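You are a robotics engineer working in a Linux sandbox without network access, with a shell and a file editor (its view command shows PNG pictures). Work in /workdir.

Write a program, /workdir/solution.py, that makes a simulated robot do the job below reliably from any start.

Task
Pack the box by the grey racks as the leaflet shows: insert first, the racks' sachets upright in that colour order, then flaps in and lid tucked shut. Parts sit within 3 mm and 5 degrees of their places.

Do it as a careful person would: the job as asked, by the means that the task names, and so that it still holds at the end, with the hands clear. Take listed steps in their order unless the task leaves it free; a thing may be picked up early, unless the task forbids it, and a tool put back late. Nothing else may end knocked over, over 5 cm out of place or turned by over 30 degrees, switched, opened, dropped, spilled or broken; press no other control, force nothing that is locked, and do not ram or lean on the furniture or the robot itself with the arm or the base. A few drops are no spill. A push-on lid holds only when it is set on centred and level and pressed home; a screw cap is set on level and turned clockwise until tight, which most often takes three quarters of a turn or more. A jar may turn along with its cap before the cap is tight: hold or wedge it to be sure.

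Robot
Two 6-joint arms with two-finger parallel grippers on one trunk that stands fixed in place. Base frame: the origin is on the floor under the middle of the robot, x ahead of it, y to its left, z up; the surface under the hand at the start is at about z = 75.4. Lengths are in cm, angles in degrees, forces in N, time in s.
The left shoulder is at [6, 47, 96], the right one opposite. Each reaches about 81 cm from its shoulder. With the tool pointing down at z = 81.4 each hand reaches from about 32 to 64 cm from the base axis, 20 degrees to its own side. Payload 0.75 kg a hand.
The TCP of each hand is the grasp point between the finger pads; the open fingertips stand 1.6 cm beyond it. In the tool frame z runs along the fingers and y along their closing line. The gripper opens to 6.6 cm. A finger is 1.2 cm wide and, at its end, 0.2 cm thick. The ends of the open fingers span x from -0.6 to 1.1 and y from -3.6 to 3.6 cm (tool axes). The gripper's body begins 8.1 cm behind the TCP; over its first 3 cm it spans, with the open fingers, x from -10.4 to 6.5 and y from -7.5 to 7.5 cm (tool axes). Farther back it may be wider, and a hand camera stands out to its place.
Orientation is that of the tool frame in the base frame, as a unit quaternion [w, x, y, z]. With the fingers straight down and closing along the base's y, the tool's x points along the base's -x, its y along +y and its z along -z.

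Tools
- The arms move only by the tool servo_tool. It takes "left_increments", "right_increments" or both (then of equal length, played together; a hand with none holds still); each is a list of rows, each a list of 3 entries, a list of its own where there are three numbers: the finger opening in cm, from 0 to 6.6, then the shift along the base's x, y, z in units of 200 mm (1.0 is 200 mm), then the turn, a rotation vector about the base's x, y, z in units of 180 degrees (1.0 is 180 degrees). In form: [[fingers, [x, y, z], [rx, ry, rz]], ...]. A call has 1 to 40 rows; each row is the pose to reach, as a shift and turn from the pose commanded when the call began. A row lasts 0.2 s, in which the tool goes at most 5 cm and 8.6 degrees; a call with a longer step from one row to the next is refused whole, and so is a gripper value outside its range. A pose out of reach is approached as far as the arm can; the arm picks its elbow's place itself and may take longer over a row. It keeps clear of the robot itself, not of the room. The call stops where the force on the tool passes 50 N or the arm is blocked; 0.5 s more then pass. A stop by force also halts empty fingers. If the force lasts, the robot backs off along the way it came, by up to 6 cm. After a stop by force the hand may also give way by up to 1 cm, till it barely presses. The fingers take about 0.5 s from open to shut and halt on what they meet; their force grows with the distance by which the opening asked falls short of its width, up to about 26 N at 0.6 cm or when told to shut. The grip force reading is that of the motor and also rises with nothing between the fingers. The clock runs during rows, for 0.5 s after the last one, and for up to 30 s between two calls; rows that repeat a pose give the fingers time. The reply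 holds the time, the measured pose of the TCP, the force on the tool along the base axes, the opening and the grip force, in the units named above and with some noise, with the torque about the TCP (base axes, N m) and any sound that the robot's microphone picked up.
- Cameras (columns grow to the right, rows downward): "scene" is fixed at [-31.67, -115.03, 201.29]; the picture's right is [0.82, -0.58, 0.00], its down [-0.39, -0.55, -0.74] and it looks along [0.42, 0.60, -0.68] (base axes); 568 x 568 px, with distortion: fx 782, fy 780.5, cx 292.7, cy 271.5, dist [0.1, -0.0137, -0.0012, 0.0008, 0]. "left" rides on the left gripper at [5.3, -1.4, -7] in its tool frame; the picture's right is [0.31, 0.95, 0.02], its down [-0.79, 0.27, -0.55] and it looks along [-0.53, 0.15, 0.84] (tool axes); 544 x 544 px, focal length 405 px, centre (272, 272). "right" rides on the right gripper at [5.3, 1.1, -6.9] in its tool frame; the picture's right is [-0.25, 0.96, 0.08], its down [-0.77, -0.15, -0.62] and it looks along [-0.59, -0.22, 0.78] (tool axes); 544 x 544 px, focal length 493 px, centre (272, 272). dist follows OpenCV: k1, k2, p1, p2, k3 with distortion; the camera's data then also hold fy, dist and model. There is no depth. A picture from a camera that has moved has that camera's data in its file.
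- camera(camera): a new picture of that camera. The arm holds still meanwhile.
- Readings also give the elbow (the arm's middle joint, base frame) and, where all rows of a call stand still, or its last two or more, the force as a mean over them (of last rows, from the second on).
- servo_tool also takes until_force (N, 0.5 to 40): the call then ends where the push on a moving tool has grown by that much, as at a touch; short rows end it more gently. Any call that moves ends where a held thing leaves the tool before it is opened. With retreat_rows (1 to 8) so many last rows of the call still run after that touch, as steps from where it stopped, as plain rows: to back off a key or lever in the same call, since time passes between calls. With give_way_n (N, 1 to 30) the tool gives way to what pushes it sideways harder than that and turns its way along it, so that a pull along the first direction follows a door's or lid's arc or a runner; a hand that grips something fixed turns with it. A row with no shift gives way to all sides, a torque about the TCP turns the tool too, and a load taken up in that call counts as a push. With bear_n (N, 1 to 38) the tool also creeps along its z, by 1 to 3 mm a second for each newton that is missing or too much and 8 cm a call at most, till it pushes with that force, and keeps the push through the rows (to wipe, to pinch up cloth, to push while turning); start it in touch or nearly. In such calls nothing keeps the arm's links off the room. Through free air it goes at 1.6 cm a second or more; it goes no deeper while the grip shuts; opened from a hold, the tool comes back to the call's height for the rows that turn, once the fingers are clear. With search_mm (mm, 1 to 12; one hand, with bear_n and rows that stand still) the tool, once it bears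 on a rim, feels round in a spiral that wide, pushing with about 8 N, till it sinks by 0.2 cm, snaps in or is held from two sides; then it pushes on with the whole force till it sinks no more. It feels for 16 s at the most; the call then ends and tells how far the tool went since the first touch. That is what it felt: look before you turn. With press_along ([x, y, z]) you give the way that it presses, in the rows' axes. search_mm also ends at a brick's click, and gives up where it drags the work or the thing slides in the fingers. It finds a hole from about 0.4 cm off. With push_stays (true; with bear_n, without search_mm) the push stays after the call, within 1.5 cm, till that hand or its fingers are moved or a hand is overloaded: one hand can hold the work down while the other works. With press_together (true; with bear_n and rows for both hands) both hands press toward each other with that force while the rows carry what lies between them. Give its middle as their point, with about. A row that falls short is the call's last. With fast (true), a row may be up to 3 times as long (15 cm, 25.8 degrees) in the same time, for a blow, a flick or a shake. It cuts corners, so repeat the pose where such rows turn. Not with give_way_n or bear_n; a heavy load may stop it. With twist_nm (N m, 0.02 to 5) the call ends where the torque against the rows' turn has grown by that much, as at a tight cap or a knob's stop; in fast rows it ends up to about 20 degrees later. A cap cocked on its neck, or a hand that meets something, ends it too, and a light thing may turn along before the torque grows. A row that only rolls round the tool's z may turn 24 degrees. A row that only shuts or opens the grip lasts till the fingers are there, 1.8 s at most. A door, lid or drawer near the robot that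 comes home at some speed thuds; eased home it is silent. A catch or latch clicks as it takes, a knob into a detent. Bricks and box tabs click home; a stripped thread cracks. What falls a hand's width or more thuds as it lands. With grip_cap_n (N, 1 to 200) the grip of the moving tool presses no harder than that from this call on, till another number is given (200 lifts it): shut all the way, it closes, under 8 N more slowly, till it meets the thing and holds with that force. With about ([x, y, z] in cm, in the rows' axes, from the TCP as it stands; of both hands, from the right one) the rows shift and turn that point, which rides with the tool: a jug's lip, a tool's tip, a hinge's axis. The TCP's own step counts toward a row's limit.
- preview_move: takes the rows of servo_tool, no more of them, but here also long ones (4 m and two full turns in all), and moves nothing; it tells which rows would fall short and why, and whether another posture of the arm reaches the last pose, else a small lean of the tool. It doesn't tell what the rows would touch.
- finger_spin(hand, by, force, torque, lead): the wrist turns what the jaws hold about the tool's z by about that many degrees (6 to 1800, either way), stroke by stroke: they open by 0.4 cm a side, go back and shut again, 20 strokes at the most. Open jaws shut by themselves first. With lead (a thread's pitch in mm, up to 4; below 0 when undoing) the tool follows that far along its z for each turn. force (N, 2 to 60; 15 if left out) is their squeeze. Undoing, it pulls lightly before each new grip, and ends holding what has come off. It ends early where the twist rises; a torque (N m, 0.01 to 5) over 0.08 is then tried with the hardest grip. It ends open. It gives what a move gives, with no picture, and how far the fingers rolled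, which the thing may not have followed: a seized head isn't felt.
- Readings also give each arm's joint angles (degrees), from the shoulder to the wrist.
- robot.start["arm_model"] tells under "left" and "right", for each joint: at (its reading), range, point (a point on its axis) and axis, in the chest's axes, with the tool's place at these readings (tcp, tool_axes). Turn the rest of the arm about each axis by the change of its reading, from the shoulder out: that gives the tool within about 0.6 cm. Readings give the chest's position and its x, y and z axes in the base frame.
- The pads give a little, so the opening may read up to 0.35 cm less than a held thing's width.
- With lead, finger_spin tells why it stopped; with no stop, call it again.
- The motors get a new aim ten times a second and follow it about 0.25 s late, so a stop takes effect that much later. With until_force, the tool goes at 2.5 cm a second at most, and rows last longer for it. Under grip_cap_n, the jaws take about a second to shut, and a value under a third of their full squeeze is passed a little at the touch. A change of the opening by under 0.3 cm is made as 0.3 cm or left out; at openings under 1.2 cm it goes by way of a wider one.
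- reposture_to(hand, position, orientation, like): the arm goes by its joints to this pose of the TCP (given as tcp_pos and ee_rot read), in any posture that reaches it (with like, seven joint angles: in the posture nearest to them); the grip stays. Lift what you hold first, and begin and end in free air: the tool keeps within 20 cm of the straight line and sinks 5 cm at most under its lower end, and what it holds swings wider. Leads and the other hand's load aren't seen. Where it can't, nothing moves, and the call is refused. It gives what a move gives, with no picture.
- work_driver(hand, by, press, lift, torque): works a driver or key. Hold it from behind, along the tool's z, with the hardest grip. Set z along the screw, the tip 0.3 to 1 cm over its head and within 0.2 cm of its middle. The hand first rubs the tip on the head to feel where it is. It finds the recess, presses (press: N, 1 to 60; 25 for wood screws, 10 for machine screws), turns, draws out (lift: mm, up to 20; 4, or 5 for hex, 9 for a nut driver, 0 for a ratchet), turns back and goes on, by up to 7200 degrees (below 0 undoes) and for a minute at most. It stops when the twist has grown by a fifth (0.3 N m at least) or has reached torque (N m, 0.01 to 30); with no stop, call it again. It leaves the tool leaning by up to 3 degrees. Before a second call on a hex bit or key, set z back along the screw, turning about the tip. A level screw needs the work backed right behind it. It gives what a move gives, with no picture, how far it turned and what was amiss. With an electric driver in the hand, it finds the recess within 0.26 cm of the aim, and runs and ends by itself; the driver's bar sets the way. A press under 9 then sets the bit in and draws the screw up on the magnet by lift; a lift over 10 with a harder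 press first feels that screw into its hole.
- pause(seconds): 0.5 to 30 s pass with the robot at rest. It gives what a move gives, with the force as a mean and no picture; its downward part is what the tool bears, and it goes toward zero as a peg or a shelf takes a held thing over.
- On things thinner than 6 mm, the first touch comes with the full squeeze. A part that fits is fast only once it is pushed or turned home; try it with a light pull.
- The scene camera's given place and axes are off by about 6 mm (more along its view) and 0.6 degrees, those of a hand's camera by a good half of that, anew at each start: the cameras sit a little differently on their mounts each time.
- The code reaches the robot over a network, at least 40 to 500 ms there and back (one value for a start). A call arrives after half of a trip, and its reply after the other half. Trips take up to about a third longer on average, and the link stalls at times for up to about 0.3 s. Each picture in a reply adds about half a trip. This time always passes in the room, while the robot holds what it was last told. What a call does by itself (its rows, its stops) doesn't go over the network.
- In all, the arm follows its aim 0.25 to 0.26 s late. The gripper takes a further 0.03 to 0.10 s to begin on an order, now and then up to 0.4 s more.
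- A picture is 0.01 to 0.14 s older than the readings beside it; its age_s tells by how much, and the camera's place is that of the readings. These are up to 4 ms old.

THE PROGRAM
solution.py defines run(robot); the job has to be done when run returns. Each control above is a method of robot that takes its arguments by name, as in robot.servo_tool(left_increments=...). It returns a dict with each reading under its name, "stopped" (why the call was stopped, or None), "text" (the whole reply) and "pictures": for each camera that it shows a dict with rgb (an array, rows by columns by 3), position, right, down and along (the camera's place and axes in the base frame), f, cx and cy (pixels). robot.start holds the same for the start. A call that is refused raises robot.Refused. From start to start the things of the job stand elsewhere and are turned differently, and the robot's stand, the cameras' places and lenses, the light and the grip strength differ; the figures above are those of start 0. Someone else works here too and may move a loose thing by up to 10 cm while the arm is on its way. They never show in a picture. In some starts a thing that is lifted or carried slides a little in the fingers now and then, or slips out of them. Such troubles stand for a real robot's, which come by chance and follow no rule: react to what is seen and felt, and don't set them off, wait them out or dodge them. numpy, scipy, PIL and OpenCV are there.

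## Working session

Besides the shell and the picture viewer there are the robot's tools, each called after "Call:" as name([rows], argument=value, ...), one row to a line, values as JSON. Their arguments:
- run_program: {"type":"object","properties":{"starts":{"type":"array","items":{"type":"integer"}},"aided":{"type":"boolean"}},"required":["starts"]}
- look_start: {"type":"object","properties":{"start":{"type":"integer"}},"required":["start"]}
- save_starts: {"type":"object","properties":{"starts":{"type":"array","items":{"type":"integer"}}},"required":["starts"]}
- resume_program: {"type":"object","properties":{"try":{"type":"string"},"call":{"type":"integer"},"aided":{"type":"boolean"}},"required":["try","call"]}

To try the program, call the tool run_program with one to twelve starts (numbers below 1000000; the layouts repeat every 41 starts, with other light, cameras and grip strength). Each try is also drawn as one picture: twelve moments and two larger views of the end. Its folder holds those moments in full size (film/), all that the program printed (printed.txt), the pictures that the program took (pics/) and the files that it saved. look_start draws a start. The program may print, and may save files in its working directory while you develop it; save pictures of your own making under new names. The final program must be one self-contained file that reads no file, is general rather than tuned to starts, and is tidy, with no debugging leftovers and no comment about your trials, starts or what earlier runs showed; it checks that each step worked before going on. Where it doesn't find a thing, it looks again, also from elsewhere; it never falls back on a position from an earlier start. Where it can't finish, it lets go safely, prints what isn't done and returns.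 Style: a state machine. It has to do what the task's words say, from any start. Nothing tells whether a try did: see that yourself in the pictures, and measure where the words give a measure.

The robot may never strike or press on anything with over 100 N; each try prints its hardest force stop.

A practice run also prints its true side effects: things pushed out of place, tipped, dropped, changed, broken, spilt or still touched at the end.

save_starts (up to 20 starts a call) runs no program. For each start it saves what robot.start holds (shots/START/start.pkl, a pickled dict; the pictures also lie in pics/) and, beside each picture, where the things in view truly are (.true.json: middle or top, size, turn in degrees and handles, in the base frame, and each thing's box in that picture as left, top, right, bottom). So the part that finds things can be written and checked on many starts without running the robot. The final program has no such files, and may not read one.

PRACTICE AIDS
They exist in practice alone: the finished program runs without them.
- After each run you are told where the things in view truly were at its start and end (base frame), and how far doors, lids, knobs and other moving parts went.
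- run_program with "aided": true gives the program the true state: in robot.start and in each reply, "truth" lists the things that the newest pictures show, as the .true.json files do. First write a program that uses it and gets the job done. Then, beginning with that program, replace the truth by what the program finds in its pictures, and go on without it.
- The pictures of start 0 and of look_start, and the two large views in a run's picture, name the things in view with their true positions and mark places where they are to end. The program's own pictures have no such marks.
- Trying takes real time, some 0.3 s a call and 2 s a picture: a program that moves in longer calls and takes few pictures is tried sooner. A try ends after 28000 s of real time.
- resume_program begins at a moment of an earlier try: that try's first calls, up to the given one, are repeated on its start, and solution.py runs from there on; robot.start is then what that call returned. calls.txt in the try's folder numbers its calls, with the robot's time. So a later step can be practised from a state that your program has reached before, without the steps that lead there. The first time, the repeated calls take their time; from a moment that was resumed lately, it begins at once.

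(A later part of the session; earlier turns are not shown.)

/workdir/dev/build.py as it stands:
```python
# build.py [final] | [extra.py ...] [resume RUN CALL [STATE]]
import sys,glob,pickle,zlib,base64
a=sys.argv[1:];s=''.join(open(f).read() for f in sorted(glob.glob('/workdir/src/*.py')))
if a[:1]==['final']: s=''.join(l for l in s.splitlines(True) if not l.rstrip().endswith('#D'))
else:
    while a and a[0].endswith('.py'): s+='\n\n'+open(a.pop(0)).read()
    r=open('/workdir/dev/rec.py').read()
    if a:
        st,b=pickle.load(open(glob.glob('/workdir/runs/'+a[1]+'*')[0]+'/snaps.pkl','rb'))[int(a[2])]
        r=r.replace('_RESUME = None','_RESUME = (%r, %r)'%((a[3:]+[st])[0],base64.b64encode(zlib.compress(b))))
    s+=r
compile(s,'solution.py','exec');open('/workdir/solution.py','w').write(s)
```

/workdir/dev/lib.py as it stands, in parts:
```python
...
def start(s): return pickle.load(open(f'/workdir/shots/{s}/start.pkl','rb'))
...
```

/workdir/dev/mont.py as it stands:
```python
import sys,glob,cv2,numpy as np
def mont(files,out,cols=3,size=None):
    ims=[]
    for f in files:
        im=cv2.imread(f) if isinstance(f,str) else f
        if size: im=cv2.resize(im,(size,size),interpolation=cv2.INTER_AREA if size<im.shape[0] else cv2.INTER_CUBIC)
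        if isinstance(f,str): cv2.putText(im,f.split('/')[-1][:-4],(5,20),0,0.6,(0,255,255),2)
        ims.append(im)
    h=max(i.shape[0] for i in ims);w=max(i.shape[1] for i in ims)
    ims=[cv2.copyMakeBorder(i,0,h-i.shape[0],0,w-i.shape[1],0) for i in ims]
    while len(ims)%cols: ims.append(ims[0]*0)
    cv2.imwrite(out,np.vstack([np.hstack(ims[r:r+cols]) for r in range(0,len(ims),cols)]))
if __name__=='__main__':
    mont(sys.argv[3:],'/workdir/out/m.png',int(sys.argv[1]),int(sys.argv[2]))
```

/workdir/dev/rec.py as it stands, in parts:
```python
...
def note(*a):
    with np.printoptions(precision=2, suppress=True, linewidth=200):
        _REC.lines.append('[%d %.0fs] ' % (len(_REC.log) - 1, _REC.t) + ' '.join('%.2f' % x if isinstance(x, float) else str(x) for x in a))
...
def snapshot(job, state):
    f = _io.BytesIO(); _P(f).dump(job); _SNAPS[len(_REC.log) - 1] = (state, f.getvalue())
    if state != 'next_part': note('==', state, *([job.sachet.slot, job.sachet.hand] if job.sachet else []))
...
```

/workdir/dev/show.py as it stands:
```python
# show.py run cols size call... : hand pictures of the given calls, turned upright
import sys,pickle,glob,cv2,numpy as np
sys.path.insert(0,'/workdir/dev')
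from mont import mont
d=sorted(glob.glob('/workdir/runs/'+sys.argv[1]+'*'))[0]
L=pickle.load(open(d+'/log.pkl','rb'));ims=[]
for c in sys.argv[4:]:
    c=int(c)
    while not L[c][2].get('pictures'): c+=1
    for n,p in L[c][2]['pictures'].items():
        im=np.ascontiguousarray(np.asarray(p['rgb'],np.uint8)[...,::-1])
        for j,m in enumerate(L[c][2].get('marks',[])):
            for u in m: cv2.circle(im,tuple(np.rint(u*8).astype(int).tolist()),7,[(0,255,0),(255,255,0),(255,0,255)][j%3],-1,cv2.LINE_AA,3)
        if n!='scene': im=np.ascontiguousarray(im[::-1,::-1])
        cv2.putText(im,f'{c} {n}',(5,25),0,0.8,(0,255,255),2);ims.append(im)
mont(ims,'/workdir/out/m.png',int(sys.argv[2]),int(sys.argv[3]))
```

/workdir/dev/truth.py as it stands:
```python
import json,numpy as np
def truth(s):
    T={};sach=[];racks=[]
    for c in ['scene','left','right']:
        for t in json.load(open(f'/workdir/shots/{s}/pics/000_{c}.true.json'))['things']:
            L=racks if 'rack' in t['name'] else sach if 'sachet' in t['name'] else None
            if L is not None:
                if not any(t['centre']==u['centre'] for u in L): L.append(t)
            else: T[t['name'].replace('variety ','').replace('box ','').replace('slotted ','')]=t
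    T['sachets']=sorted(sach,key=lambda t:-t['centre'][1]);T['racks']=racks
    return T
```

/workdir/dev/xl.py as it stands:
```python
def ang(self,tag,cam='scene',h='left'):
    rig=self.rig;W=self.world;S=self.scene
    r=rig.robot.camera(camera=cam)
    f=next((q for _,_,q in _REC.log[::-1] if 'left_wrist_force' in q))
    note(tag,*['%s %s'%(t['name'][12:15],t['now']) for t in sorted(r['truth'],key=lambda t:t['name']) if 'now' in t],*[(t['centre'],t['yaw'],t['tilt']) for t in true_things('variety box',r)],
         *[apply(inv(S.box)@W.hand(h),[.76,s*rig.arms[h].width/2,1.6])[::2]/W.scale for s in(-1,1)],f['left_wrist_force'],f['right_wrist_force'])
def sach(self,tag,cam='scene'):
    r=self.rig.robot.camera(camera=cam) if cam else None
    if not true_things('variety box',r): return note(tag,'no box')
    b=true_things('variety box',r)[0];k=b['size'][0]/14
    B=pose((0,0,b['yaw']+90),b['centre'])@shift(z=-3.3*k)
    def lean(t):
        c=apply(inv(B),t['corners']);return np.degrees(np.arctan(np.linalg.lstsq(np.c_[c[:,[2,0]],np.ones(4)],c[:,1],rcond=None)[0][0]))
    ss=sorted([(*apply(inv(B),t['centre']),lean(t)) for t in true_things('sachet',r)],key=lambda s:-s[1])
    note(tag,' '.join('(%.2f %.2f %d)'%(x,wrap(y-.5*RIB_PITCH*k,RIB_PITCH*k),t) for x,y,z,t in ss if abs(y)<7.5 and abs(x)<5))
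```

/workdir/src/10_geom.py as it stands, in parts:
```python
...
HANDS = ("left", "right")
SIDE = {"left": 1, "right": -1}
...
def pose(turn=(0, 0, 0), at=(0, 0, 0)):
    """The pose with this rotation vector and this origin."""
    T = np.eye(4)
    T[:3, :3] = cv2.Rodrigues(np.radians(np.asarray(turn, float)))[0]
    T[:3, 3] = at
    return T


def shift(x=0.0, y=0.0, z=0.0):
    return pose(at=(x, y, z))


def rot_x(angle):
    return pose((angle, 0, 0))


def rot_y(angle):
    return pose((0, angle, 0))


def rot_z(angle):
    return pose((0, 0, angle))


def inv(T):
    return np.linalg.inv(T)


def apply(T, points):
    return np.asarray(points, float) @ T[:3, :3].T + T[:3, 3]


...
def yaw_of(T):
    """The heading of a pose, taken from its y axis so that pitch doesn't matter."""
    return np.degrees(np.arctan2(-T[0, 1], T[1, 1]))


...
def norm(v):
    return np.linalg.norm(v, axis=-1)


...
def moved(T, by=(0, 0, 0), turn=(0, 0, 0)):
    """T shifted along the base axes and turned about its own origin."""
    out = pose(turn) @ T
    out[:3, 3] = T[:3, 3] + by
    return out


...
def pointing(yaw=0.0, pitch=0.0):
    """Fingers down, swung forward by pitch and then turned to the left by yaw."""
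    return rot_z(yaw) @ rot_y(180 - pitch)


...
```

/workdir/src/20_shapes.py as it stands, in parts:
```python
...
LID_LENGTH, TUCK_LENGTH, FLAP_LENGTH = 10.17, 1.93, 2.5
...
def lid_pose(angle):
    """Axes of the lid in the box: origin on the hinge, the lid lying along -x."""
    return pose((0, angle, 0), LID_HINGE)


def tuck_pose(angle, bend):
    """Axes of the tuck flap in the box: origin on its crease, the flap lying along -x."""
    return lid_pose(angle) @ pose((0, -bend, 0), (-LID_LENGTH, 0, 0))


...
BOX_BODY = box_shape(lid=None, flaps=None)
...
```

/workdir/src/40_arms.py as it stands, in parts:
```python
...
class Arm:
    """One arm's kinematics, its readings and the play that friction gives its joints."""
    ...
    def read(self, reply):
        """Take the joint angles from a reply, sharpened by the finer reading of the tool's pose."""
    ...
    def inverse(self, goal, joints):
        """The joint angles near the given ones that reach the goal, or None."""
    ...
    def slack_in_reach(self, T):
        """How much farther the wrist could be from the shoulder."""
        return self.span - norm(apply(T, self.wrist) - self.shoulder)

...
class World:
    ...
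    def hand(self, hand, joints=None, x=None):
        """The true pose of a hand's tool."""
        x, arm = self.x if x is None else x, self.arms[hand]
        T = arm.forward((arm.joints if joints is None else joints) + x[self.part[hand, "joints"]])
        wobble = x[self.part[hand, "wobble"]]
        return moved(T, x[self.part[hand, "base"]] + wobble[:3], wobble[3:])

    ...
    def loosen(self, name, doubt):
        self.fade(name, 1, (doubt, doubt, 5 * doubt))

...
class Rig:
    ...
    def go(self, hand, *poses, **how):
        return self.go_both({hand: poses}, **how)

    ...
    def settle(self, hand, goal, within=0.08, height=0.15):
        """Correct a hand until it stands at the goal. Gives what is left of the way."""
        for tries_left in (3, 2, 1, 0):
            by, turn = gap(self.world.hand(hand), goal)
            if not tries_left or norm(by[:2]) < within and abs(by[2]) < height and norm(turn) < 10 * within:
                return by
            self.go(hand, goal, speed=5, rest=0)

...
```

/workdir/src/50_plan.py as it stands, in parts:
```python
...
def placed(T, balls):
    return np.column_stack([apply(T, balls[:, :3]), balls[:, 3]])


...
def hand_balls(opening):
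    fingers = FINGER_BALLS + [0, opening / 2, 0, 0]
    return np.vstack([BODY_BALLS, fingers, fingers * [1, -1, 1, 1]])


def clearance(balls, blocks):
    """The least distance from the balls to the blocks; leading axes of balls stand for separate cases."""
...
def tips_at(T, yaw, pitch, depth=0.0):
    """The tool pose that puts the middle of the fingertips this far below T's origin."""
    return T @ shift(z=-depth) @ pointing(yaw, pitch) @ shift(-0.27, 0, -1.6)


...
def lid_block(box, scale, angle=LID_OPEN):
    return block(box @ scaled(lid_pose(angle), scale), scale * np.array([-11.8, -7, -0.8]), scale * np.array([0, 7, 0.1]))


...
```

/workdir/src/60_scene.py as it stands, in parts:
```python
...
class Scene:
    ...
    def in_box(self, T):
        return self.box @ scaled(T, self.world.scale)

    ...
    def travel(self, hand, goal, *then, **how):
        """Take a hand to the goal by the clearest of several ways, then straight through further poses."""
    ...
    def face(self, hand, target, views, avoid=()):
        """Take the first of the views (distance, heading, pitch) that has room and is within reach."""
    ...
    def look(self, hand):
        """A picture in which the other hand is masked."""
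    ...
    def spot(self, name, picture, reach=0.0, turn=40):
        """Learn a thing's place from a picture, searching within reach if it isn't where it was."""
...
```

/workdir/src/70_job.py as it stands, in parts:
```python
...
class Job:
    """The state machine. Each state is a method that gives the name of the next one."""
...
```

Call:
resume_program(try="012_start25", call=364, aided=true)

```text
start 25: the program ran to its end; ended at 606 s after 45 calls; force stops 0; side effects: vb box is still touched; vb box lid is still touched; picture: runs/015_start25/film.png
truly, at the start (base frame, cm): variety box middle [40.2, 0.7, 79.0], turned -93.0 degrees; slotted insert middle [50.6, 18.2, 77.1], turned -110.0 degrees; orange sachet middle [37.3, -18.9, 79.5]; orange sachet middle [33.7, 15.9, 79.5]; lemon sachet middle [38.1, -24.9, 79.5]; lemon sachet middle [33.1, 18.9, 79.5]; apple sachet middle [34.4, 13.0, 79.5]; apple sachet middle [31.7, 24.8, 79.5]; berry sachet middle [37.2, -15.8, 79.5]; berry sachet middle [37.2, -12.8, 79.5]; grape sachet middle [37.3, -21.9, 79.5]; grape sachet middle [32.4, 21.9, 79.5]; variety box left dust flap middle [40.9, 8.1, 83.3], turned to 118.0 degrees (shut 0.0, open 150.0); variety box right dust flap middle [40.0, -6.6, 83.3], turned to 118.0 degrees (shut 0.0, open 150.0); variety box tuck flap middle [49.3, 0.2, 92.3], turned to 62.0 degrees (shut 10.0, open 80.0); variety box lid middle [47.4, 0.3, 87.0], turned to 115.0 degrees (shut 0.0, open 115.0)
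truly, at the end (base frame, cm): variety box middle [37.4, -0.7, 79.0], turned -88.0 degrees; slotted insert middle [37.3, -0.8, 77.3], turned -88.0 degrees; orange sachet middle [37.1, 3.3, 79.0]; orange sachet middle [36.9, 4.7, 79.0]; lemon sachet middle [37.2, 0.8, 79.0]; lemon sachet middle [37.3, 2.2, 79.0]; apple sachet middle [37.6, -1.5, 79.0]; apple sachet middle [37.1, -0.3, 79.0]; berry sachet middle [37.5, -3.9, 79.0]; berry sachet middle [37.7, -2.6, 79.0]; grape sachet middle [37.4, -6.3, 79.0]; grape sachet middle [37.7, -5.1, 79.0]; variety box tuck flap middle [33.6, -0.9, 88.4], turned to 62.0 degrees (shut 10.0, open 80.0); variety box lid middle [38.4, -0.7, 85.4], turned to 37.2 degrees (shut 0.0, open 115.0); variety box right dust flap middle [37.9, -6.3, 82.5], turned to 14.0 degrees (shut 0.0, open 150.0); variety box left dust flap middle [37.4, 4.9, 82.5], turned to 14.0 degrees (shut 0.0, open 150.0)
truly, parts that move: variety box left dust flap turns from 0 (shut) to 150 (open) degrees: 118 at the start, -0 to 118 on the way, 14 at the end; variety box right dust flap turns from 0 (shut) to 150 (open) degrees: 118 at the start, -0 to 118 on the way, 14 at the end; variety box tuck flap turns from 10 (shut) to 80 (open) degrees: 62 at the start, 62 to 62 on the way, 62 at the end; variety box lid turns from 0 (shut) to 115 (open) degrees: 115 at the start, 37.2 to 116.4 on the way, 37.2 at the end
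```

```bash
cd /workdir && cat runs/015*/notes.txt | cut -c1-260
```

```text
[0 0s] == x
[1 0s] s0 (-0.11 -0.18 -6) (-0.03 -0.34 -10) (0.15 -0.20 -3) (-0.07 -0.36 -8) (-0.19 -0.22 0) (0.29 -0.18 -5) (0.27 -0.14 -9) (0.04 -0.10 3) (0.12 -0.06 6) (-0.30 -0.01 6)
[4 561s] flap down lef 5.6 lid 115.3 rig 118.0 tuc 62.0 ([37.4, -0.5, 79.0], -89.0, 0) [-1.14  6.67] [-1.14  6.67] [-7.8, 11.6, 2.7] [7.1, 7.7, 2.8]
[5 562s] TEXT ['heard: thud']
[6 562s] flap 6.7 lef -0.0 lid 115.3 rig 118.0 tuc 62.0 ([37.4, -0.5, 79.0], -89.0, 0) [-1.16  6.5 ] [-1.16  6.5 ] [6.1, -7.2, 8.2] [7.3, 9.6, 2.8]
[10 565s] flap 6.4 lef -0.0 lid 115.3 rig 118.0 tuc 62.0 ([37.4, -0.6, 79.0], -89.0, 0) [-1.2   6.53] [-1.2   6.53] [-5.3, 9.3, 7.5] [6.2, 8.8, 4.2]
[12 568s] flap free lef 37.7 lid 115.3 tuc 62.0 ([37.3, -0.4, 79.0], -88.0, 0) [-1.91 12.91] [-1.91 12.91] [7.8, -11.6, -4.8] [6.7, 7.6, 2.4]
[14 575s] TEXT ['heard: thud']
[15 575s] flap down lef 37.7 lid 115.3 rig -0.0 tuc 62.0 ([37.3, -0.3, 79.0], -88.0, 0) [-1.27  6.69] [-1.27  6.69] [8.1, -9.6, -3.5] [-6.2, -12.6, 3.2]
[19 578s] flap 6.7 lef 37.7 lid 115.3 rig -0.0 tuc 62.0 ([37.3, -0.2, 79.0], -88.0, 0) [-1.26  6.62] [-1.26  6.62] [7.2, -10.1, -4.1] [5.7, 8.5, 7.8]
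[23 581s] flap 6.4 lef 37.7 lid 115.3 rig -0.0 tuc 62.0 ([37.3, -0.3, 79.0], -88.0, 0) [-1.27  6.6 ] [-1.27  6.6 ] [7.0, -9.1, -3.9] [-5.9, -5.4, 14.8]
[25 584s] flap free lef 37.7 lid 115.3 rig 36.1 ([36.9, -0.8, 79.0], -89.0, 0) [-1.81 12.36] [-1.81 12.36] [8.1, -9.9, -3.9] [9.2, 12.1, -4.5]
[26 584s] s1 (-0.11 -0.18 -6) (-0.03 -0.34 -10) (0.15 -0.10 -4) (-0.07 -0.36 -8) (-0.19 -0.12 0) (0.29 -0.18 -6) (0.27 -0.04 3) (0.05 0.00 2) (0.22 0.04 7) (-0.20 -0.01 6)
[30 592s] behind lef 37.7 lid 116.4 rig 36.1 tuc 62.0 ([37.4, -0.8, 79.0], -88.0, 0) [ 3.9  14.14] [10.49 12.61] [4.6, -2.9, 5.1] [-7.1, -9.3, 3.5]
[30 592s] == x
[32 595s] 70 lef 37.7 lid 70.6 rig 36.1 tuc 62.0 ([37.4, -0.8, 79.0], -88.0, 0) [-4.2  14.55] [ 2.56 14.2 ] [13.1, -16.1, -1.5] [-7.3, -10.7, 4.7]
[34 597s] 65 lef 37.7 lid 66.0 rig 36.1 tuc 62.0 ([37.4, -0.8, 79.0], -88.0, 0) [-4.86 14.35] [ 1.9  14.09] [13.6, -16.2, -1.4] [-6.5, -9.5, 4.1]
[36 598s] 60 lef 36.8 lid 63.0 rig 36.0 tuc 62.0 ([37.4, -0.7, 79.0], -88.0, 0) [-5.31 14.  ] [ 1.46 13.96] [12.0, -13.6, -1.2] [-6.9, -9.5, 4.3]
[38 600s] 55 lef 32.9 lid 59.7 rig 32.8 tuc 62.0 ([37.4, -0.7, 79.0], -88.0, 0) [-5.51 13.2 ] [ 1.26 13.37] [12.5, -10.2, 8.2] [-7.0, -10.7, 3.5]
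[40 602s] 50 lef 25.8 lid 54.2 rig 25.8 tuc 62.0 ([37.4, -0.8, 79.0], -88.0, 0) [-6.06 12.58] [ 0.71 12.85] [4.7, -1.1, 3.4] [-7.2, -10.5, 4.0]
[42 603s] 45 lef 16.8 lid 42.6 rig 16.8 tuc 62.0 ([37.4, -0.7, 79.0], -88.0, 0) [-7.25 11.5 ] [-0.5  11.88] [6.0, -7.8, 2.2] [-5.2, -9.7, 3.5]
[44 605s] 38 lef 14.0 lid 37.2 rig 14.0 tuc 62.0 ([37.4, -0.7, 79.0], -88.0, 0) [-7.85 10.86] [-1.11 11.43] [4.3, -5.3, 4.6] [-5.0, -9.8, 4.3]
[45 605s] s2 (-0.31 -0.17 -7) (-0.16 -0.33 -10) (0.00 -0.20 -4) (-0.15 -0.36 -8) (-0.29 -0.21 1) (0.17 -0.19 -6) (0.23 -0.05 3) (-0.01 -0.10 2) (0.15 -0.06 6) (-0.20 -0.01 6)
[45 605s] == done
[45 605s] real 133.21 cpu 0.65
```

```bash
cd /workdir && tail -3 runs/015*/calls.txt | cut -c1-200 && cat > dev/x6.py <<'EOF'
def _x(self):
    rig=self.rig;W=self.world;S=self.scene;robot=rig.robot;go=rig.go
    h='left'
    go('right',moved(W.hand('right'),(-2,-9,1)))
    S.face('right',S.in_box(shift(-3,0,7))[:3,3],[(d,yaw_of(S.box)+a,40) for a in(72,60) for d in(24,27,30)])
    W.loosen('box',.5);S.shapes['box']=BOX_BODY;S.spot('box',S.look('right'))
    def hp(a,r,w,off=0):
        P=apply(lid_pose(a),[-r,0,off])
        return S.in_box(shift(*P))@rot_y(-5)@pointing(-90,20)@shift(-0.76,-w/2,-1.6)
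    go(h,hp(28,7,6.6),hp(17,6,6.6),speed=4); ang(self,'17','right')
    snapshot(self,'x')
    for a,bend in [(17,38),(22,55),(26,68),(29,78),(31,88),(32,98)]:
        Q=apply(tuck_pose(a,bend),[-TUCK_LENGTH,0,0]);P=apply(lid_pose(a),[-6,0,0])
        w=-(apply(rot_y(5),Q-P)[0])*W.scale
        go(h,hp(a,6,w),speed=3,opening=w,rest=2); ang(self,'a%d b%d w%.1f'%(a,bend,w),'right')
    for a in (24,18,13,10,7,4):
        go(h,hp(a,5.9,w),speed=3); ang(self,'a%d'%a,'right')
    w=5.5
    go(h,hp(4,5.9,w),speed=3,opening=w); ang(self,'open','right')
    go(h,hp(-3,5.9,w),speed=3,opening=w,touching=True); ang(self,'press','right')
    go(h,moved(hp(0,5.9,w),(0,0,8)),speed=5); ang(self,'free','right')
    return 'done'
Job.x=_x
EOF
python3 dev/build.py dev/xl.py dev/x6.py resume 015 45 x
```

```text
407 605.1 s servo_tool
408 605.2 s camera
409 605.4 s camera
```

Call:
resume_program(try="015_start25", call=409, aided=true)

```text
start 25: the program ran to its end; ended at 638 s after 35 calls; force stops 0; side effects: none; picture: runs/016_start25/film.png
truly, at the start (base frame, cm): variety box middle [40.2, 0.7, 79.0], turned -93.0 degrees; slotted insert middle [50.6, 18.2, 77.1], turned -110.0 degrees; orange sachet middle [37.3, -18.9, 79.5]; orange sachet middle [33.7, 15.9, 79.5]; lemon sachet middle [38.1, -24.9, 79.5]; lemon sachet middle [33.1, 18.9, 79.5]; apple sachet middle [34.4, 13.0, 79.5]; apple sachet middle [31.7, 24.8, 79.5]; berry sachet middle [37.2, -15.8, 79.5]; berry sachet middle [37.2, -12.8, 79.5]; grape sachet middle [37.3, -21.9, 79.5]; grape sachet middle [32.4, 21.9, 79.5]; variety box left dust flap middle [40.9, 8.1, 83.3], turned to 118.0 degrees (shut 0.0, open 150.0); variety box right dust flap middle [40.0, -6.6,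 83.3], turned to 118.0 degrees (shut 0.0, open 150.0); variety box tuck flap middle [49.3, 0.2, 92.3], turned to 62.0 degrees (shut 10.0, open 80.0); variety box lid middle [47.4, 0.3, 87.0], turned to 115.0 degrees (shut 0.0, open 115.0)
truly, at the end (base frame, cm): variety box middle [37.2, -0.4, 79.0], turned -87.0 degrees; slotted insert middle [37.1, -0.5, 77.3], turned -87.0 degrees; orange sachet middle [37.1, 3.6, 79.0]; orange sachet middle [36.8, 5.0, 79.0]; lemon sachet middle [37.2, 1.1, 78.9]; lemon sachet middle [37.3, 2.5, 79.0]; apple sachet middle [37.6, -1.3, 79.0]; apple sachet middle [37.1, 0.0, 79.0]; berry sachet middle [37.6, -3.6, 79.0]; berry sachet middle [37.5, -2.3, 79.0]; grape sachet middle [37.4, -6.0, 79.0]; grape sachet middle [37.8, -4.8, 79.0]; variety box tuck flap middle [32.0, -0.6, 85.1], turned to 59.8 degrees (shut 10.0, open 80.0); variety box lid middle [37.5, -0.4, 83.9], turned to 18.0 degrees (shut 0.0, open 115.0); variety box right dust flap middle [37.7, -6.0, 82.4], turned to 6.6 degrees (shut 0.0, open 150.0); variety box left dust flap middle [37.2, 5.2, 82.4], turned to 6.6 degrees (shut 0.0, open 150.0)
truly, parts that move: variety box left dust flap turns from 0 (shut) to 150 (open) degrees: 118 at the start, -0 to 118 on the way, 6.6 at the end; variety box right dust flap turns from 0 (shut) to 150 (open) degrees: 118 at the start, -0 to 118 on the way, 6.6 at the end; variety box tuck flap turns from 10 (shut) to 80 (open) degrees: 62 at the start, 16.5 to 80 on the way, 59.8 at the end; variety box lid turns from 0 (shut) to 115 (open) degrees: 115 at the start, 0.1 to 116.4 on the way, 18 at the end
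```

```bash
cd /workdir && cat runs/016*/notes.txt | cut -c1-170
```

```text
[0 0s] == x
[2 609s] TEXT ["right hand out of reach, approached as far as the arm can: row 7 (row 7: the arm can't take that pose from this posture; short by 0.9 cm and 5.0 degrees)"
[3 609s]   measure box right 0.84 222 [-0.14 -0.32  0.16  0.16 -0.08  2.32] -> [37.81 -0.52  3.05] z 75.78 k 0.976
[5 611s] 17 lef 5.6 lid 15.2 rig 5.6 tuc 62.0 ([37.4, -0.7, 79.0], -87.0, 0) [-7.62  7.81] [-0.87  8.37] [-6.1, 8.5, 4.5] [0.9, -0.7, -4.2]
[5 611s] == x
[7 613s] a17 b38 w5.6 lef 7.2 lid 19.8 rig 7.2 tuc 62.0 ([37.4, -0.7, 79.0], -87.0, 0) [-6.16  8.21] [-0.34  8.71] [-10.3, 15.1, 1.1] [1.1, -0.2, -3.4]
[9 615s] a22 b55 w5.3 lef 8.4 lid 23.4 rig 8.4 tuc 50.4 ([37.4, -0.7, 79.0], -88.0, 0) [-5.7  8.6] [-0.32  9.09] [-1.5, 0.7, -7.6] [0.4, -0.3, -3.4]
[11 616s] a26 b68 w5.0 lef 9.9 lid 27.5 rig 9.9 tuc 40.1 ([37.4, -0.6, 79.0], -88.0, 0) [-5.29  9.07] [-0.16  9.54] [-2.8, 1.8, -7.2] [0.7, 0.1, -4.4]
[13 618s] a29 b78 w4.7 lef 10.9 lid 30.0 rig 10.9 tuc 32.3 ([37.4, -0.6, 79.0], -88.0, 0) [-4.99  9.31] [-0.1   9.77] [-8.8, 11.7, 2.0] [1.4, -1.0, -2.8]
[14 620s] STOPPED stopped in row 4 (left hand): the held thing left the tool; the commanded pose is now the measured one
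[14 620s] TEXT ['stopped in row 4 (left hand): the held thing left the tool; the commanded pose is now the measured one']
[15 620s] a31 b88 w4.5 lef 12.7 lid 34.2 rig 12.7 tuc 20.3 ([37.4, -0.7, 79.0], -88.0, 0) [-4.37  9.76] [ 0.17 10.14] [-2.0, 5.0, -0.1] [-0.2, -0.9, -0.9]
[17 621s] a32 b98 w4.2 lef 11.8 lid 32.1 rig 11.8 tuc 16.5 ([37.6, -0.7, 79.1], -88.0, 2) [-4.04  9.6 ] [ 0.37 10.06] [8.7, -13.2, 4.2] [-0.5, -1.0, -0.9]
[19 624s] a24 lef 10.8 lid 29.7 rig 10.8 tuc 23.3 ([37.6, -0.8, 79.2], -88.0, 2) [-4.31  9.39] [0.3  9.85] [3.3, -4.3, 11.6] [-0.4, -1.7, 0.5]
[21 626s] a18 lef 3.7 lid 9.8 rig 3.7 tuc 80.0 ([37.9, -0.8, 79.5], -88.0, 5) [-5.49  8.06] [-0.02  8.53] [2.2, -4.2, 8.0] [-0.3, -1.4, -0.1]
[23 627s] a13 lef 3.3 lid 7.9 rig 3.3 tuc 80.0 ([38.0, -0.7, 79.5], -88.0, 5) [-5.55  7.64] [-0.23  8.09] [4.6, -8.4, 9.8] [1.5, -0.9, -0.3]
[25 628s] a10 lef 2.3 lid 4.5 rig 2.3 tuc 80.0 ([38.1, -0.6, 79.7], -88.0, 8) [-5.29  7.44] [0.02 7.97] [3.9, -8.8, 10.4] [-0.1, -0.8, 0.0]
[27 630s] a7 lef 1.9 lid 3.2 rig 1.9 tuc 80.0 ([38.2, -0.5, 79.7], -88.0, 9) [-5.22  7.35] [0.1  7.87] [3.7, -7.8, 12.0] [0.1, -1.8, 0.4]
[28 631s] TEXT ['heard: thud']
[29 631s] a4 lef 1.0 lid 0.3 rig 1.0 tuc 80.0 ([38.2, -0.6, 79.7], -88.0, 9) [-5.26  7.1 ] [0.09 7.59] [0.9, -2.0, 14.2] [-0.4, -2.3, 0.2]
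[30 633s] TEXT ['heard: thud, thud']
[31 633s] open lef 1.0 lid 0.4 rig 1.0 tuc 74.3 ([37.9, -0.4, 79.0], -88.0, 0) [-5.85  6.24] [-0.22  6.69] [9.4, -10.2, 0.5] [-0.6, -0.8, 0.6]
[33 634s] press lef 0.9 lid 0.1 rig 0.9 tuc 80.0 ([37.8, -0.6, 79.0], -88.0, 0) [-5.94  6.18] [-0.31  6.61] [5.4, 0.3, 13.5] [0.4, -1.2, 0.0]
[35 638s] free lef 6.6 lid 18.0 rig 6.6 tuc 59.8 ([37.2, -0.4, 79.0], -87.0, 0) [-7.01 13.34] [-1.42 13.71] [-0.8, 1.2, -8.1] [1.4, -1.9, 0.8]
[35 638s] == done
[35 638s] real 99.95 cpu 0.39
```

```bash
cd /workdir && python3 dev/show.py 016 4 400 7 11 15 17 19 21 25 35; sed -n 2p runs/016*/notes.txt; python3 -c "
import pickle
L=pickle.load(open('runs/016_start25/log.pkl','rb'))
print(L[1][2]['right_joint angles'],L[2][2]['right_joint angles']);
L=pickle.load(open('runs/012_start25/log.pkl','rb'));print(L[0][2]['arm_model']['right']['range'])"
```

```text
[2 609s] TEXT ["right hand out of reach, approached as far as the arm can: row 7 (row 7: the arm can't take that pose from this posture; short by 0.9 cm and 5.0 degrees)"]
[62.7, 14.3, 0.0, 134.9, -128.9, 21.6, 145.0] [56.0, 1.7, 0.0, 132.9, -48.2, 5.4, 50.0]
[[-175.0, 175.0], [-104.0, 70.0], [0.0, 0.0], [2.0, 178.0], [-175.0, 175.0], [-105.0, 126.0], [-175.0, 175.0]]
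```

View /workdir/out/m.png

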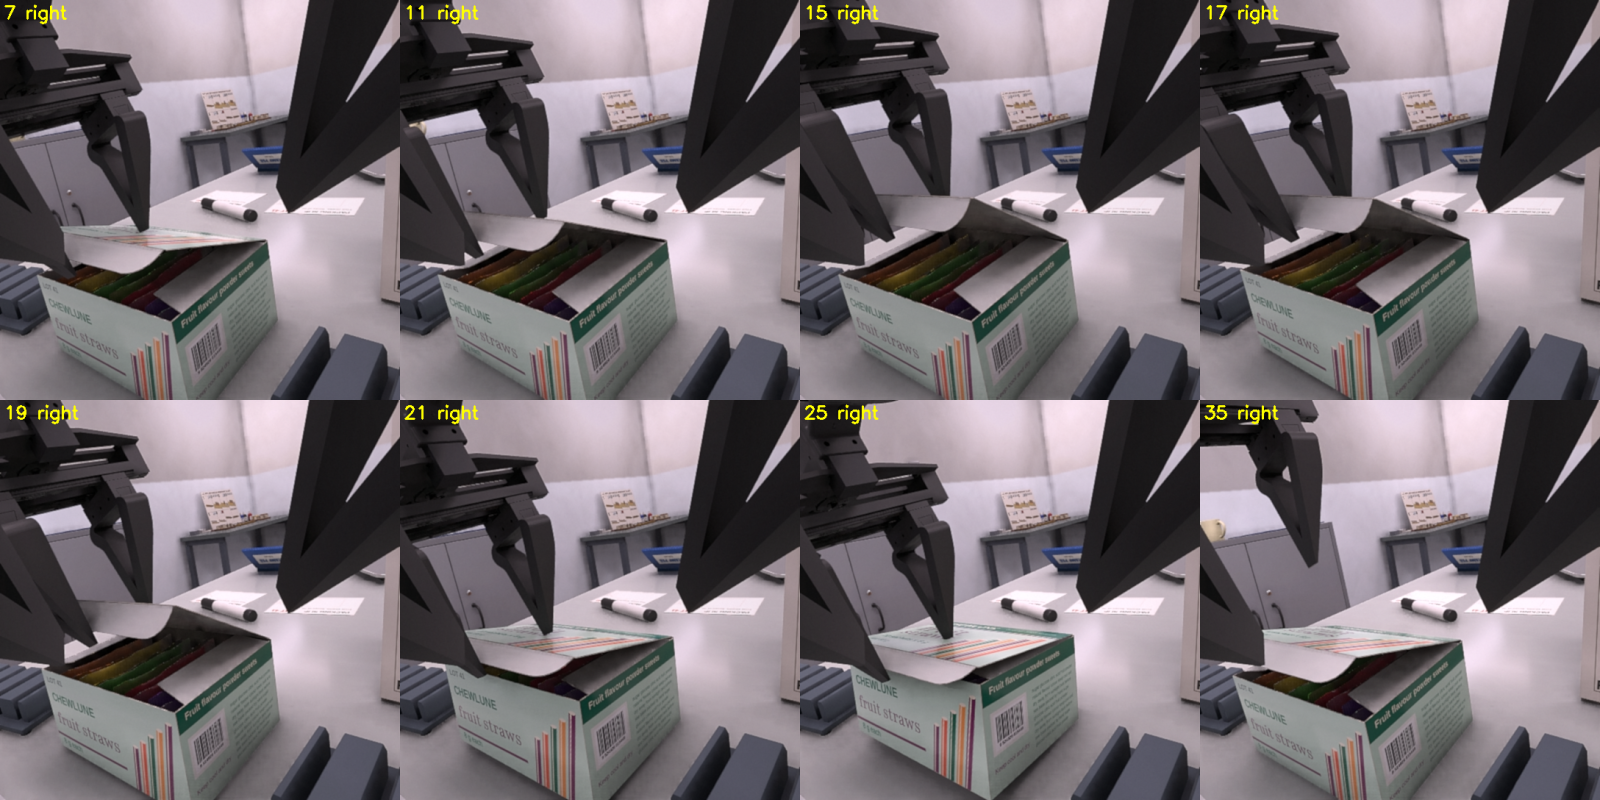

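```bash
cd /workdir && cat dev/plantest.py && python3 dev/plantest.py 2>&1 | cut -c1-150 | tail -42
```

```text
exec(open('/workdir/dev/lib.py').read())
from multiprocessing import Pool
import time
ORDER=['orange','yellow','green','red','purple']
def one(s):
    t0=time.time();T=truth(s);S=T['sachets']
    if len(S)<10: return None
    st=start(s);arms={h:Arm(st,h) for h in HANDS};b=T['box'];k=b['size'][0]/14;z=b['centre'][2]-3.3*k
    B=pose((0,0,b['yaw']+90),b['centre'][:2]+[z]);I=pose((0,0,wrap(T['insert']['yaw']+90+20,180)-20),T['insert']['centre'][:2]+[z])
    stand=[block(I,[-5,-6.8,0],[5,6.8,12])];moves=[('left',I@shift(z=2.7),shift(z=2.8))];used=set();R=[]
    for h,g in zip(HANDS,(S[:5],S[5:])):
        c=np.array([t['centre'] for t in g]);d=np.median(-np.diff(c,axis=0),0);Rk=pose((0,0,np.degrees(np.arctan2(-d[0],d[1]))),[*c.mean(0)[:2],z]);R.append(Rk)
        l=apply(inv(Rk),c);stand.append(block(Rk,[l[:,0].min()-4.7,-7.8*k,0],[l[:,0].max()+4.7,7.8*k,16]))
        for t,p in zip(g,l):
            slot=2*ORDER.index(NAME[t['name'].split()[0]]);slot+=slot in used;used.add(slot)
            moves.append((h,Rk@shift(p[0],p[1],6.7*k),scaled(box_seat(slot),k)))
    lf=T.get('leaflet') or (survey(s)[2]['leaflet'] if s in SURVEYED else None)
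    Lf,kl=(pose((0,0,lf['yaw']+90),lf['centre'][:2]+[z])@shift(-lf['size'][1]/2),lf['size'][0]/42.4) if lf else (shift(*(R[1][:3,3]+[9,-11,0])),1)
    leaf=block(Lf@rot_y(15),[0,-21.2*kl,0],[4,21.2*kl,30.6*kl])
    P=Planner(arms,k,leaf,stand,min(r[0,3] for r in R)-4)
    r=P.place_for(B,moves);G=r[1][-1] if r else B
    pc=[P.pitch_for(h,a,G@t,G) for h,a,t in moves]
    sl=min(arms[h].slack_in_reach(tips_at(G@t,0,p[0],-9)) for (h,a,t),p in zip(moves,pc))
    return '%d (%.0f %.0f %.0f)>(%.0f %.0f %.0f) %s p%d c%.1f sl%.1f room%.1f slide%.1f'%(s,*B[:2,3],yaw_of(B),*G[:2,3],yaw_of(G),r and r[0][0],max(p[0] for p in pc),max(p[1] for p in pc),sl,clearance(placed(G,box_balls(k)),P.standing),P.slide(B,G)[2] if r else 0)
print(*filter(None,Pool(2).map(one,range(40))),sep='\n')
0 (42 -5 -6)>(36 0 -5) r p25 c0.2 sl2.3 room2.6 slide0.1
1 (46 1 -13)>(40 -1 -0) l p25 c0.1 sl2.5 room4.8 slide0.1
2 (44 -3 -0)>(37 -2 -10) r p25 c0.1 sl2.7 room1.4 slide0.1
3 (47 8 16)>(41 10 45) l p35 c0.7 sl2.3 room1.6 slide0.1
4 (51 3 24)>(48 2 5) l p50 c2.8 sl2.3 room2.4 slide0.0
5 (39 9 -13)>(40 5 20) l p35 c0.7 sl2.4 room2.0 slide0.1
6 (49 2 13)>(40 0 -0) l p40 c1.2 sl2.2 room2.5 slide0.1
7 (46 1 -29)>(37 0 -0) l p25 c0.1 sl2.7 room4.0 slide0.1
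8 (43 -3 -11)>(42 -1 -5) r p25 c0.1 sl2.8 room3.0 slide0.0
9 (44 9 -34)>(36 3 10) l p25 c0.1 sl2.5 room2.7 slide0.1
10 (47 -2 -14)>(40 -4 -15) r p35 c0.7 sl2.6 room1.7 slide0.3
11 (44 4 25)>(40 0 -0) l p30 c0.3 sl2.7 room5.7 slide0.1
12 (50 10 -7)>(44 11 35) l p45 c2.7 sl2.0 room1.2 slide0.1
13 (54 7 -28)>(45 8 25) l p45 c2.1 sl2.2 room1.9 slide0.1
14 (38 -1 95)>(34 -3 -10) r p30 c0.3 sl2.8 room2.6 slide1.5
15 (49 -7 -22)>(41 -8 -10) r p50 c4.8 sl1.7 room0.3 slide8.6
16 (54 8 -7)>(43 5 15) l p40 c1.3 sl2.3 room1.3 slide0.1
18 (47 1 74)>(44 0 -0) l p40 c1.2 sl2.9 room3.4 slide1.6
19 (43 2 -36)>(43 3 10) l p40 c1.2 sl2.7 room2.6 slide0.1
20 (48 2 -9)>(36 1 -0) l p25 c0.1 sl2.4 room3.3 slide0.1
21 (54 -5 5)>(41 -2 -5) r p35 c0.7 sl2.3 room2.0 slide0.3
22 (46 5 -13)>(40 2 10) l p30 c0.3 sl2.5 room2.6 slide0.1
23 (50 -0 3)>(38 0 -5) r p30 c0.3 sl2.4 room1.9 slide0.2
25 (40 1 -3)>(37 0 -0) l p25 c0.1 sl2.8 room3.0 slide0.0
26 (46 -2 13)>(42 -2 -10) r p35 c0.7 sl2.5 room1.9 slide0.1
28 (42 6 44)>(33 3 5) l p25 c0.1 sl2.6 room3.7 slide0.1
29 (43 2 -32)>(38 2 10) l p25 c0.1 sl2.5 room1.9 slide0.1
30 (48 -3 13)>(43 -3 -10) r p30 c0.3 sl2.3 room2.2 slide0.1
31 (38 4 -19)>(35 2 5) l p25 c0.1 sl2.7 room2.6 slide0.1
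32 (45 -2 -16)>(40 0 -0) r p30 c0.3 sl2.7 room4.1 slide0.1
33 (50 11 12)>(42 6 25) l p35 c0.7 sl2.4 room1.9 slide0.1
34 (44 -3 4)>(43 -1 -0) r p40 c1.5 sl2.2 room1.6 slide0.0
35 (48 -4 11)>(40 -4 -15) r p35 c1.1 sl2.1 room1.9 slide0.4
36 (52 -1 10)>(45 -1 -0) r p45 c2.3 sl2.1 room2.5 slide0.1
37 (50 2 -27)>(38 -4 -15) l p30 c0.3 sl2.7 room2.5 slide0.2
38 (45 5 73)>(41 6 20) l p30 c0.4 sl2.4 room1.3 slide0.5
39 (44 11 -2)>(40 10 40) l p35 c0.7 sl2.5 room1.1 slide0.1
```

```bash
cd /workdir && cat > /tmp/a.py <<'EOF'
exec(open('/workdir/dev/lib.py').read())
st=start(0);A={h:Arm(st,h) for h in HANDS}
def strad(x,y,z,lean,pitch,f): return shift(x,y,z)@rot_y(-lean)@pointing(-90,pitch)@shift(-.5,-f*3.3,-1.6)
C={'behind':('left',strad(10.4,5,13,-15,15,1)),'behind30':('left',strad(10.4,5,13,-15,30,1)),'W0':('left',strad(-1,5.7,6.9,33,0,-1)),'W15':('left',strad(-1,5.7,6.9,33,15,-1)),
'T25':('left',strad(5.3,2,5.8,-28,25,1)),'T40':('left',strad(5.3,2,5.8,-28,40,1)),'T40b':('left',strad(5.3,2,5.8,-8,40,1)),
'F':('right',tips_at(shift(-5.2,0,7),0,22)),'hold':('right',tips_at(shift(-3,-5.7,6.6),0,35)),'flapR':('right',tips_at(shift(-1,-10,8),50,25)),'flapL':('left',tips_at(shift(-1,10,8),-50,25))}
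for n,(h,T) in C.items():
    o=[]
    for b in [(34,0,0),(38,0,0),(44,0,0),(38,8,0),(38,-6,0),(38,0,25),(38,0,-25)]:
        G=pose((0,0,b[2]),(b[0],b[1],75.3))@T
        j=A[h].inverse(G,np.array([-SIDE[h]*50.,10,100,0,60,0])*(1 if h=='right' else np.array([-1,1,1,1,1,1])))
        o.append('%4.1f/%s'%(A[h].slack_in_reach(G),'--' if j is None else '%4d,%3d,%4d'%tuple(j[3:])))
    print('%8s'%n,' | '.join(o))
EOF
python3 /tmp/a.py
```

```text
  behind  4.1/  21, 83, -48 |  1.1/  21, 93, -47 | -3.5/-- |  5.7/  20, 83, -58 | -2.8/-- |  7.9/  21, 68, -30 | -5.2/--
behind30  8.2/  35, 67, -60 |  5.1/  33, 73, -58 |  0.2/  32, 90, -51 |  9.2/  35, 71, -69 |  1.5/  32, 79, -48 | 13.2/  34, 48, -43 | -3.0/--
      W0 14.7/ -40, 50,   1 | 12.9/ -39, 49,  -3 |  9.9/ -36, 49, -13 | 19.8/ -45, 40,   0 |  7.6/ -35, 57,  -7 |  9.3/ -35, 69,  15 | 14.5/ -32, 31, -34
     W15 19.6/ -48, 28,   7 | 17.7/ -43, 27,  -1 | 14.3/ -33, 27, -16 | 24.2/ -51, 18,   2 | 12.5/ -37, 34,  -5 | 14.9/ -45, 48,  25 | 17.0/   2, 17, -71
     T25  6.6/  38, 73, -54 |  3.6/  37, 80, -52 | -1.1/-- |  8.4/  37, 76, -64 | -0.4/-- | 10.4/  43, 54, -42 | -2.8/--
     T40 11.0/  55, 61, -71 |  7.8/  52, 66, -67 |  2.9/  49, 76, -60 | 12.2/  53, 66, -78 |  4.0/  50, 67, -57 | 15.5/  68, 40, -66 | -0.1/--
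    T40b 15.3/  56, 39, -84 | 12.4/  52, 44, -81 |  7.7/  47, 52, -76 | 17.2/  56, 45, -94 |  8.3/  47, 45, -70 | 17.7/  60, 20, -68 |  5.6/  43, 69, -89
       F 10.9/ -24, 57,  84 |  9.5/ -24, 58,  79 |  7.0/ -22, 60,  71 |  2.1/ -21, 74,  75 | 15.0/ -26, 49,  81 | 14.0/ -20, 42,  52 |  4.0/ -22, 77,  99
    hold 17.2/ -46, 48, 103 | 15.8/ -46, 47,  98 | 13.3/ -44, 46,  89 |  8.4/ -39, 57,  91 | 21.3/ -51, 41, 103 | 19.4/ -48, 25,  75 |  9.7/ -37, 70, 112
   flapR 23.0/  -5, 23,   8 | 20.6/   0, 25,   0 | 16.5/   5, 30,  -9 | 14.2/  -4, 33,   9 | 24.9/   7, 21, -12 | 16.1/  23, 36, -50 | 20.6/ -27, 33,  57
   flapL 23.0/  -5, 23,   9 | 20.6/   0, 25,   0 | 16.5/   5, 30,  -9 | 26.2/  10, 21, -17 | 15.9/  -4, 31,   8 | 20.6/ -27, 33,  57 | 16.1/  23, 36, -50
```

```bash
cd /workdir && cat > dev/x7.py <<'EOF'
def _x(self):
    rig=self.rig;W=self.world;S=self.scene;robot=rig.robot;go=rig.go;k=W.scale
    def at(*p): return S.in_box(shift(*p))
    def strad(p,f,lean,pitch,yaw=90,tip=(.5,1.6),s=1): return at(*p)@rot_z(s*(90-yaw))@rot_y(-lean)@pointing(-s*90,pitch)@shift(-tip[0],-s*f*3.3,-tip[1])
    for h,x,R in (('left',-1,pointing(-30,20)),('right',-3,rot_x(20)@pointing(-15,35))):
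        s=SIDE[h]
        tip=lambda y,z:at(x,s*y,z)@R@shift(-.76,0,-1.6)
        S.travel(h,tip(10,11),tip(9.8,7.9),opening=0)
        go(h,tip(7.2,8.1),tip(6.3,7.8),tip(5.8,7.2),tip(5.7,6.6),speed=2.5,touching=True); ang(self,'flap down',h=h)
        if h=='left':
            go(h,tip(5.7,9),tip(9,13),speed=6)
            hook=lambda a,r,y=6.9:strad(apply(lid_pose(a),[-r,y,0]),1,0,45,tip=(0,-1))
            S.travel(h,moved(hook(127,7,12),(0,0,3)),opening=6.6)
    h='left'
    go(h,hook(127,7),hook(100,7),hook(82,6.5),speed=6); ang(self,'hook','left')
    go(h,strad((-1.2,5.8,8.6),-1,30,15),speed=5); ang(self,'W up','left')
    go(h,strad((-.3,5.8,7.0),-1,30,15),speed=3); ang(self,'W down','left')
    go(h,strad((-3.4,5.8,7.0),-1,25,15),speed=3); ang(self,'W fwd','left')
    go('right',tip(5.7,7.5),tip(10,8.5),speed=5);go('right',moved(tip(16,12),(-5,0,0)))
    go(h,strad((-6,4,7.6),-1,15,15),strad((-7.5,2,7.2),-1,8,15),speed=4); ang(self,'low','left')
    go(h,strad((-7.5,2,13),-1,8,25),speed=5); ang(self,'free','left')
    S.face('right',at(-2,0,5)[:3,3],[(d,yaw_of(S.box)+a,15) for a in(30,20) for d in(24,27,30)])
    W.loosen('box',.5);S.shapes['box']=BOX_BODY;S.spot('box',S.look('right'))
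    snapshot(self,'y')
    return 'y'
def _y(self):
    rig=self.rig;W=self.world;S=self.scene;robot=rig.robot;go=rig.go;k=W.scale
    def at(*p): return S.in_box(shift(*p))
    def strad(p,f,lean,pitch,yaw=90,tip=(.5,1.6),s=1): return at(*p)@rot_z(s*(90-yaw))@rot_y(-lean)@pointing(-s*90,pitch)@shift(-tip[0],-s*f*3.3,-tip[1])
    def T(a,x=5.3,z=0): return strad((x,2,5.9+z),1,-np.degrees(np.arcsin((.9+6.2*np.tan(np.radians(a)))/6.6)),45,tip=(.76,1.6))
    F=lambda x,z:at(x,-1,z)@rot_x(12)@pointing(0,22)@shift(.21,0,-1.6)
    go('right',F(-10,9),opening=0)
    go('left',T(17,6,5),T(17,5.8),speed=5);rig.settle('left',T(17));ang(self,'T17','right')
    go('right',F(-7.5,8.3),speed=5);rig.settle('right',F(-7,8.3));ang(self,'F0','right')
    for b in (40,60,80,90,100):
        x,_,z=apply(tuck_pose(17,b),[-TUCK_LENGTH,0,0])
        go('right',F(x,z-.55),speed=2,touching=True);ang(self,'b%d'%b,'right');note('   F',apply(inv(S.box)@W.hand('right'),[-.21,0,1.6])/k)
    for a in (13,10,7,4):
        go('left',T(a),speed=2,touching=True);ang(self,'T%d'%a,'right');note('   F',apply(inv(S.box)@W.hand('right'),[-.21,0,1.6])/k)
    go('right',F(-8,8),speed=3);ang(self,'F off','right')
    for a in (0,-4):
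        go('left',T(a),speed=2,touching=True);ang(self,'T%d'%a,'right')
    go('left',T(0,5.8,1),T(0,6,5),speed=4);ang(self,'end','right')
    sach(self,'s')
    return 'done'
Job.x=_x;Job.y=_y
EOF
python3 dev/build.py dev/xl.py dev/x7.py resume 012 364 x
cat > /tmp/b.py <<'EOF'
exec(open('/workdir/dev/lib.py').read())
at=shift
def strad(p,f,lean,pitch,yaw=90,tip=(.5,1.6),s=1): return at(*p)@rot_z(s*(90-yaw))@rot_y(-lean)@pointing(-s*90,pitch)@shift(-tip[0],-s*f*3.3,-tip[1])
def d(A,B):
    a=placed(A,hand_balls(6.6));b=placed(B,hand_balls(0));return (norm(a[:,None,:3]-b[:,:3])-a[:,3:]-b[:,3]).min().round(1)
H=at(-3,-5.7,6.6)@rot_x(20)@pointing(-15,35)@shift(-.76,0,-1.6)
hook=lambda a,r,y=6.9:strad(apply(lid_pose(a),[-r,y,0]),1,0,45,tip=(0,-1))
print([d(T,H) for T in (hook(82,6.5),strad((-1.2,5.8,8.6),-1,30,15),strad((-3.4,5.8,7.0),-1,25,15))],[clearance(placed(H,hand_balls(0)),[lid_block(np.eye(4),1,a)]).round(1) for a in (70,60,50,45,40)])
def T(a,x=5.3,z=0): return strad((x,2,5.9+z),1,-np.degrees(np.arcsin((.9+6.2*np.tan(np.radians(a)))/6.6)),45,tip=(.76,1.6))
F=lambda x,z:at(x,-1,z)@rot_x(12)@pointing(0,22)@shift(.21,0,-1.6)
print(d(T(17),F(-4.7,7.2)),d(T(4),F(-4.7,7.2)),d(strad((-7.5,2,13),-1,8,25),F(-10,9)))
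EOF
python3 /tmp/b.py
```

```text
[np.float64(7.6), np.float64(0.4), np.float64(-0.8)] [np.float64(3.0), np.float64(2.9), np.float64(1.5), np.float64(0.5), np.float64(-0.6)]
4.3 3.6 -0.1
```

```bash
cd /workdir && sed -i 's/rot_x(20)@pointing(-15,35)/rot_x(25)@pointing(-15,35)/; s/-1,30,15)/-1,30,18)/g; s/-1,25,15)/-1,25,20)/; s/go(h,strad((-7.5,2,13),-1,8,25),speed=5)/go(h,strad((-7.5,2,13),-1,8,25),strad((-2,12,13),-1,0,45),speed=5)/' dev/x7.py && python3 dev/build.py dev/xl.py dev/x7.py resume 012 364 x
```

```text
(no output)
```

Call:
resume_program(try="012_start25", call=364, aided=true)

```text
start 25: the program ran to its end; ended at 635 s after 60 calls; force stops 0; side effects: none; picture: runs/017_start25/film.png
truly, at the start (base frame, cm): variety box middle [40.2, 0.7, 79.0], turned -93.0 degrees; slotted insert middle [50.6, 18.2, 77.1], turned -110.0 degrees; orange sachet middle [37.3, -18.9, 79.5]; orange sachet middle [33.7, 15.9, 79.5]; lemon sachet middle [38.1, -24.9, 79.5]; lemon sachet middle [33.1, 18.9, 79.5]; apple sachet middle [34.4, 13.0, 79.5]; apple sachet middle [31.7, 24.8, 79.5]; berry sachet middle [37.2, -15.8, 79.5]; berry sachet middle [37.2, -12.8, 79.5]; grape sachet middle [37.3, -21.9, 79.5]; grape sachet middle [32.4, 21.9, 79.5]; variety box left dust flap middle [40.9, 8.1, 83.3], turned to 118.0 degrees (shut 0.0, open 150.0); variety box right dust flap middle [40.0, -6.6, 83.3], turned to 118.0 degrees (shut 0.0, open 150.0); variety box tuck flap middle [49.3, 0.2, 92.3], turned to 62.0 degrees (shut 10.0, open 80.0); variety box lid middle [47.4, 0.3, 87.0], turned to 115.0 degrees (shut 0.0, open 115.0)
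truly, at the end (base frame, cm): variety box middle [32.5, -3.6, 79.0], turned -76.0 degrees; slotted insert middle [32.5, -3.7, 77.3], turned -76.0 degrees; orange sachet middle [31.5, 0.3, 79.0]; orange sachet middle [31.0, 1.6, 79.0]; lemon sachet middle [32.0, -2.1, 79.0]; lemon sachet middle [31.9, -0.7, 79.0]; apple sachet middle [33.0, -4.3, 79.0]; apple sachet middle [32.2, -3.2, 79.0]; berry sachet middle [33.4, -6.6, 79.0]; berry sachet middle [33.3, -5.4, 79.0]; grape sachet middle [33.7, -9.0, 79.0]; grape sachet middle [33.8, -7.8, 79.0]; variety box left dust flap middle [31.4, 2.1, 82.9], turned to 35.7 degrees (shut 0.0, open 150.0); variety box lid middle [35.9, -2.7, 87.1], turned to 70.8 degrees (shut 0.0, open 115.0); variety box tuck flap middle [33.5, -3.3, 92.3], turned to 60.9 degrees (shut 10.0, open 80.0); variety box right dust flap middle [34.2, -9.2, 82.9], turned to 35.1 degrees (shut 0.0, open 150.0)
truly, parts that move: variety box left dust flap turns from 0 (shut) to 150 (open) degrees: 118 at the start, -0 to 118 on the way, 35.7 at the end; variety box right dust flap turns from 0 (shut) to 150 (open) degrees: 118 at the start, -0 to 118 on the way, 35.1 at the end; variety box tuck flap turns from 10 (shut) to 80 (open) degrees: 62 at the start, 58.3 to 62 on the way, 60.9 at the end; variety box lid turns from 0 (shut) to 115 (open) degrees: 115 at the start, 56.6 to 115.3 on the way, 70.8 at the end
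```

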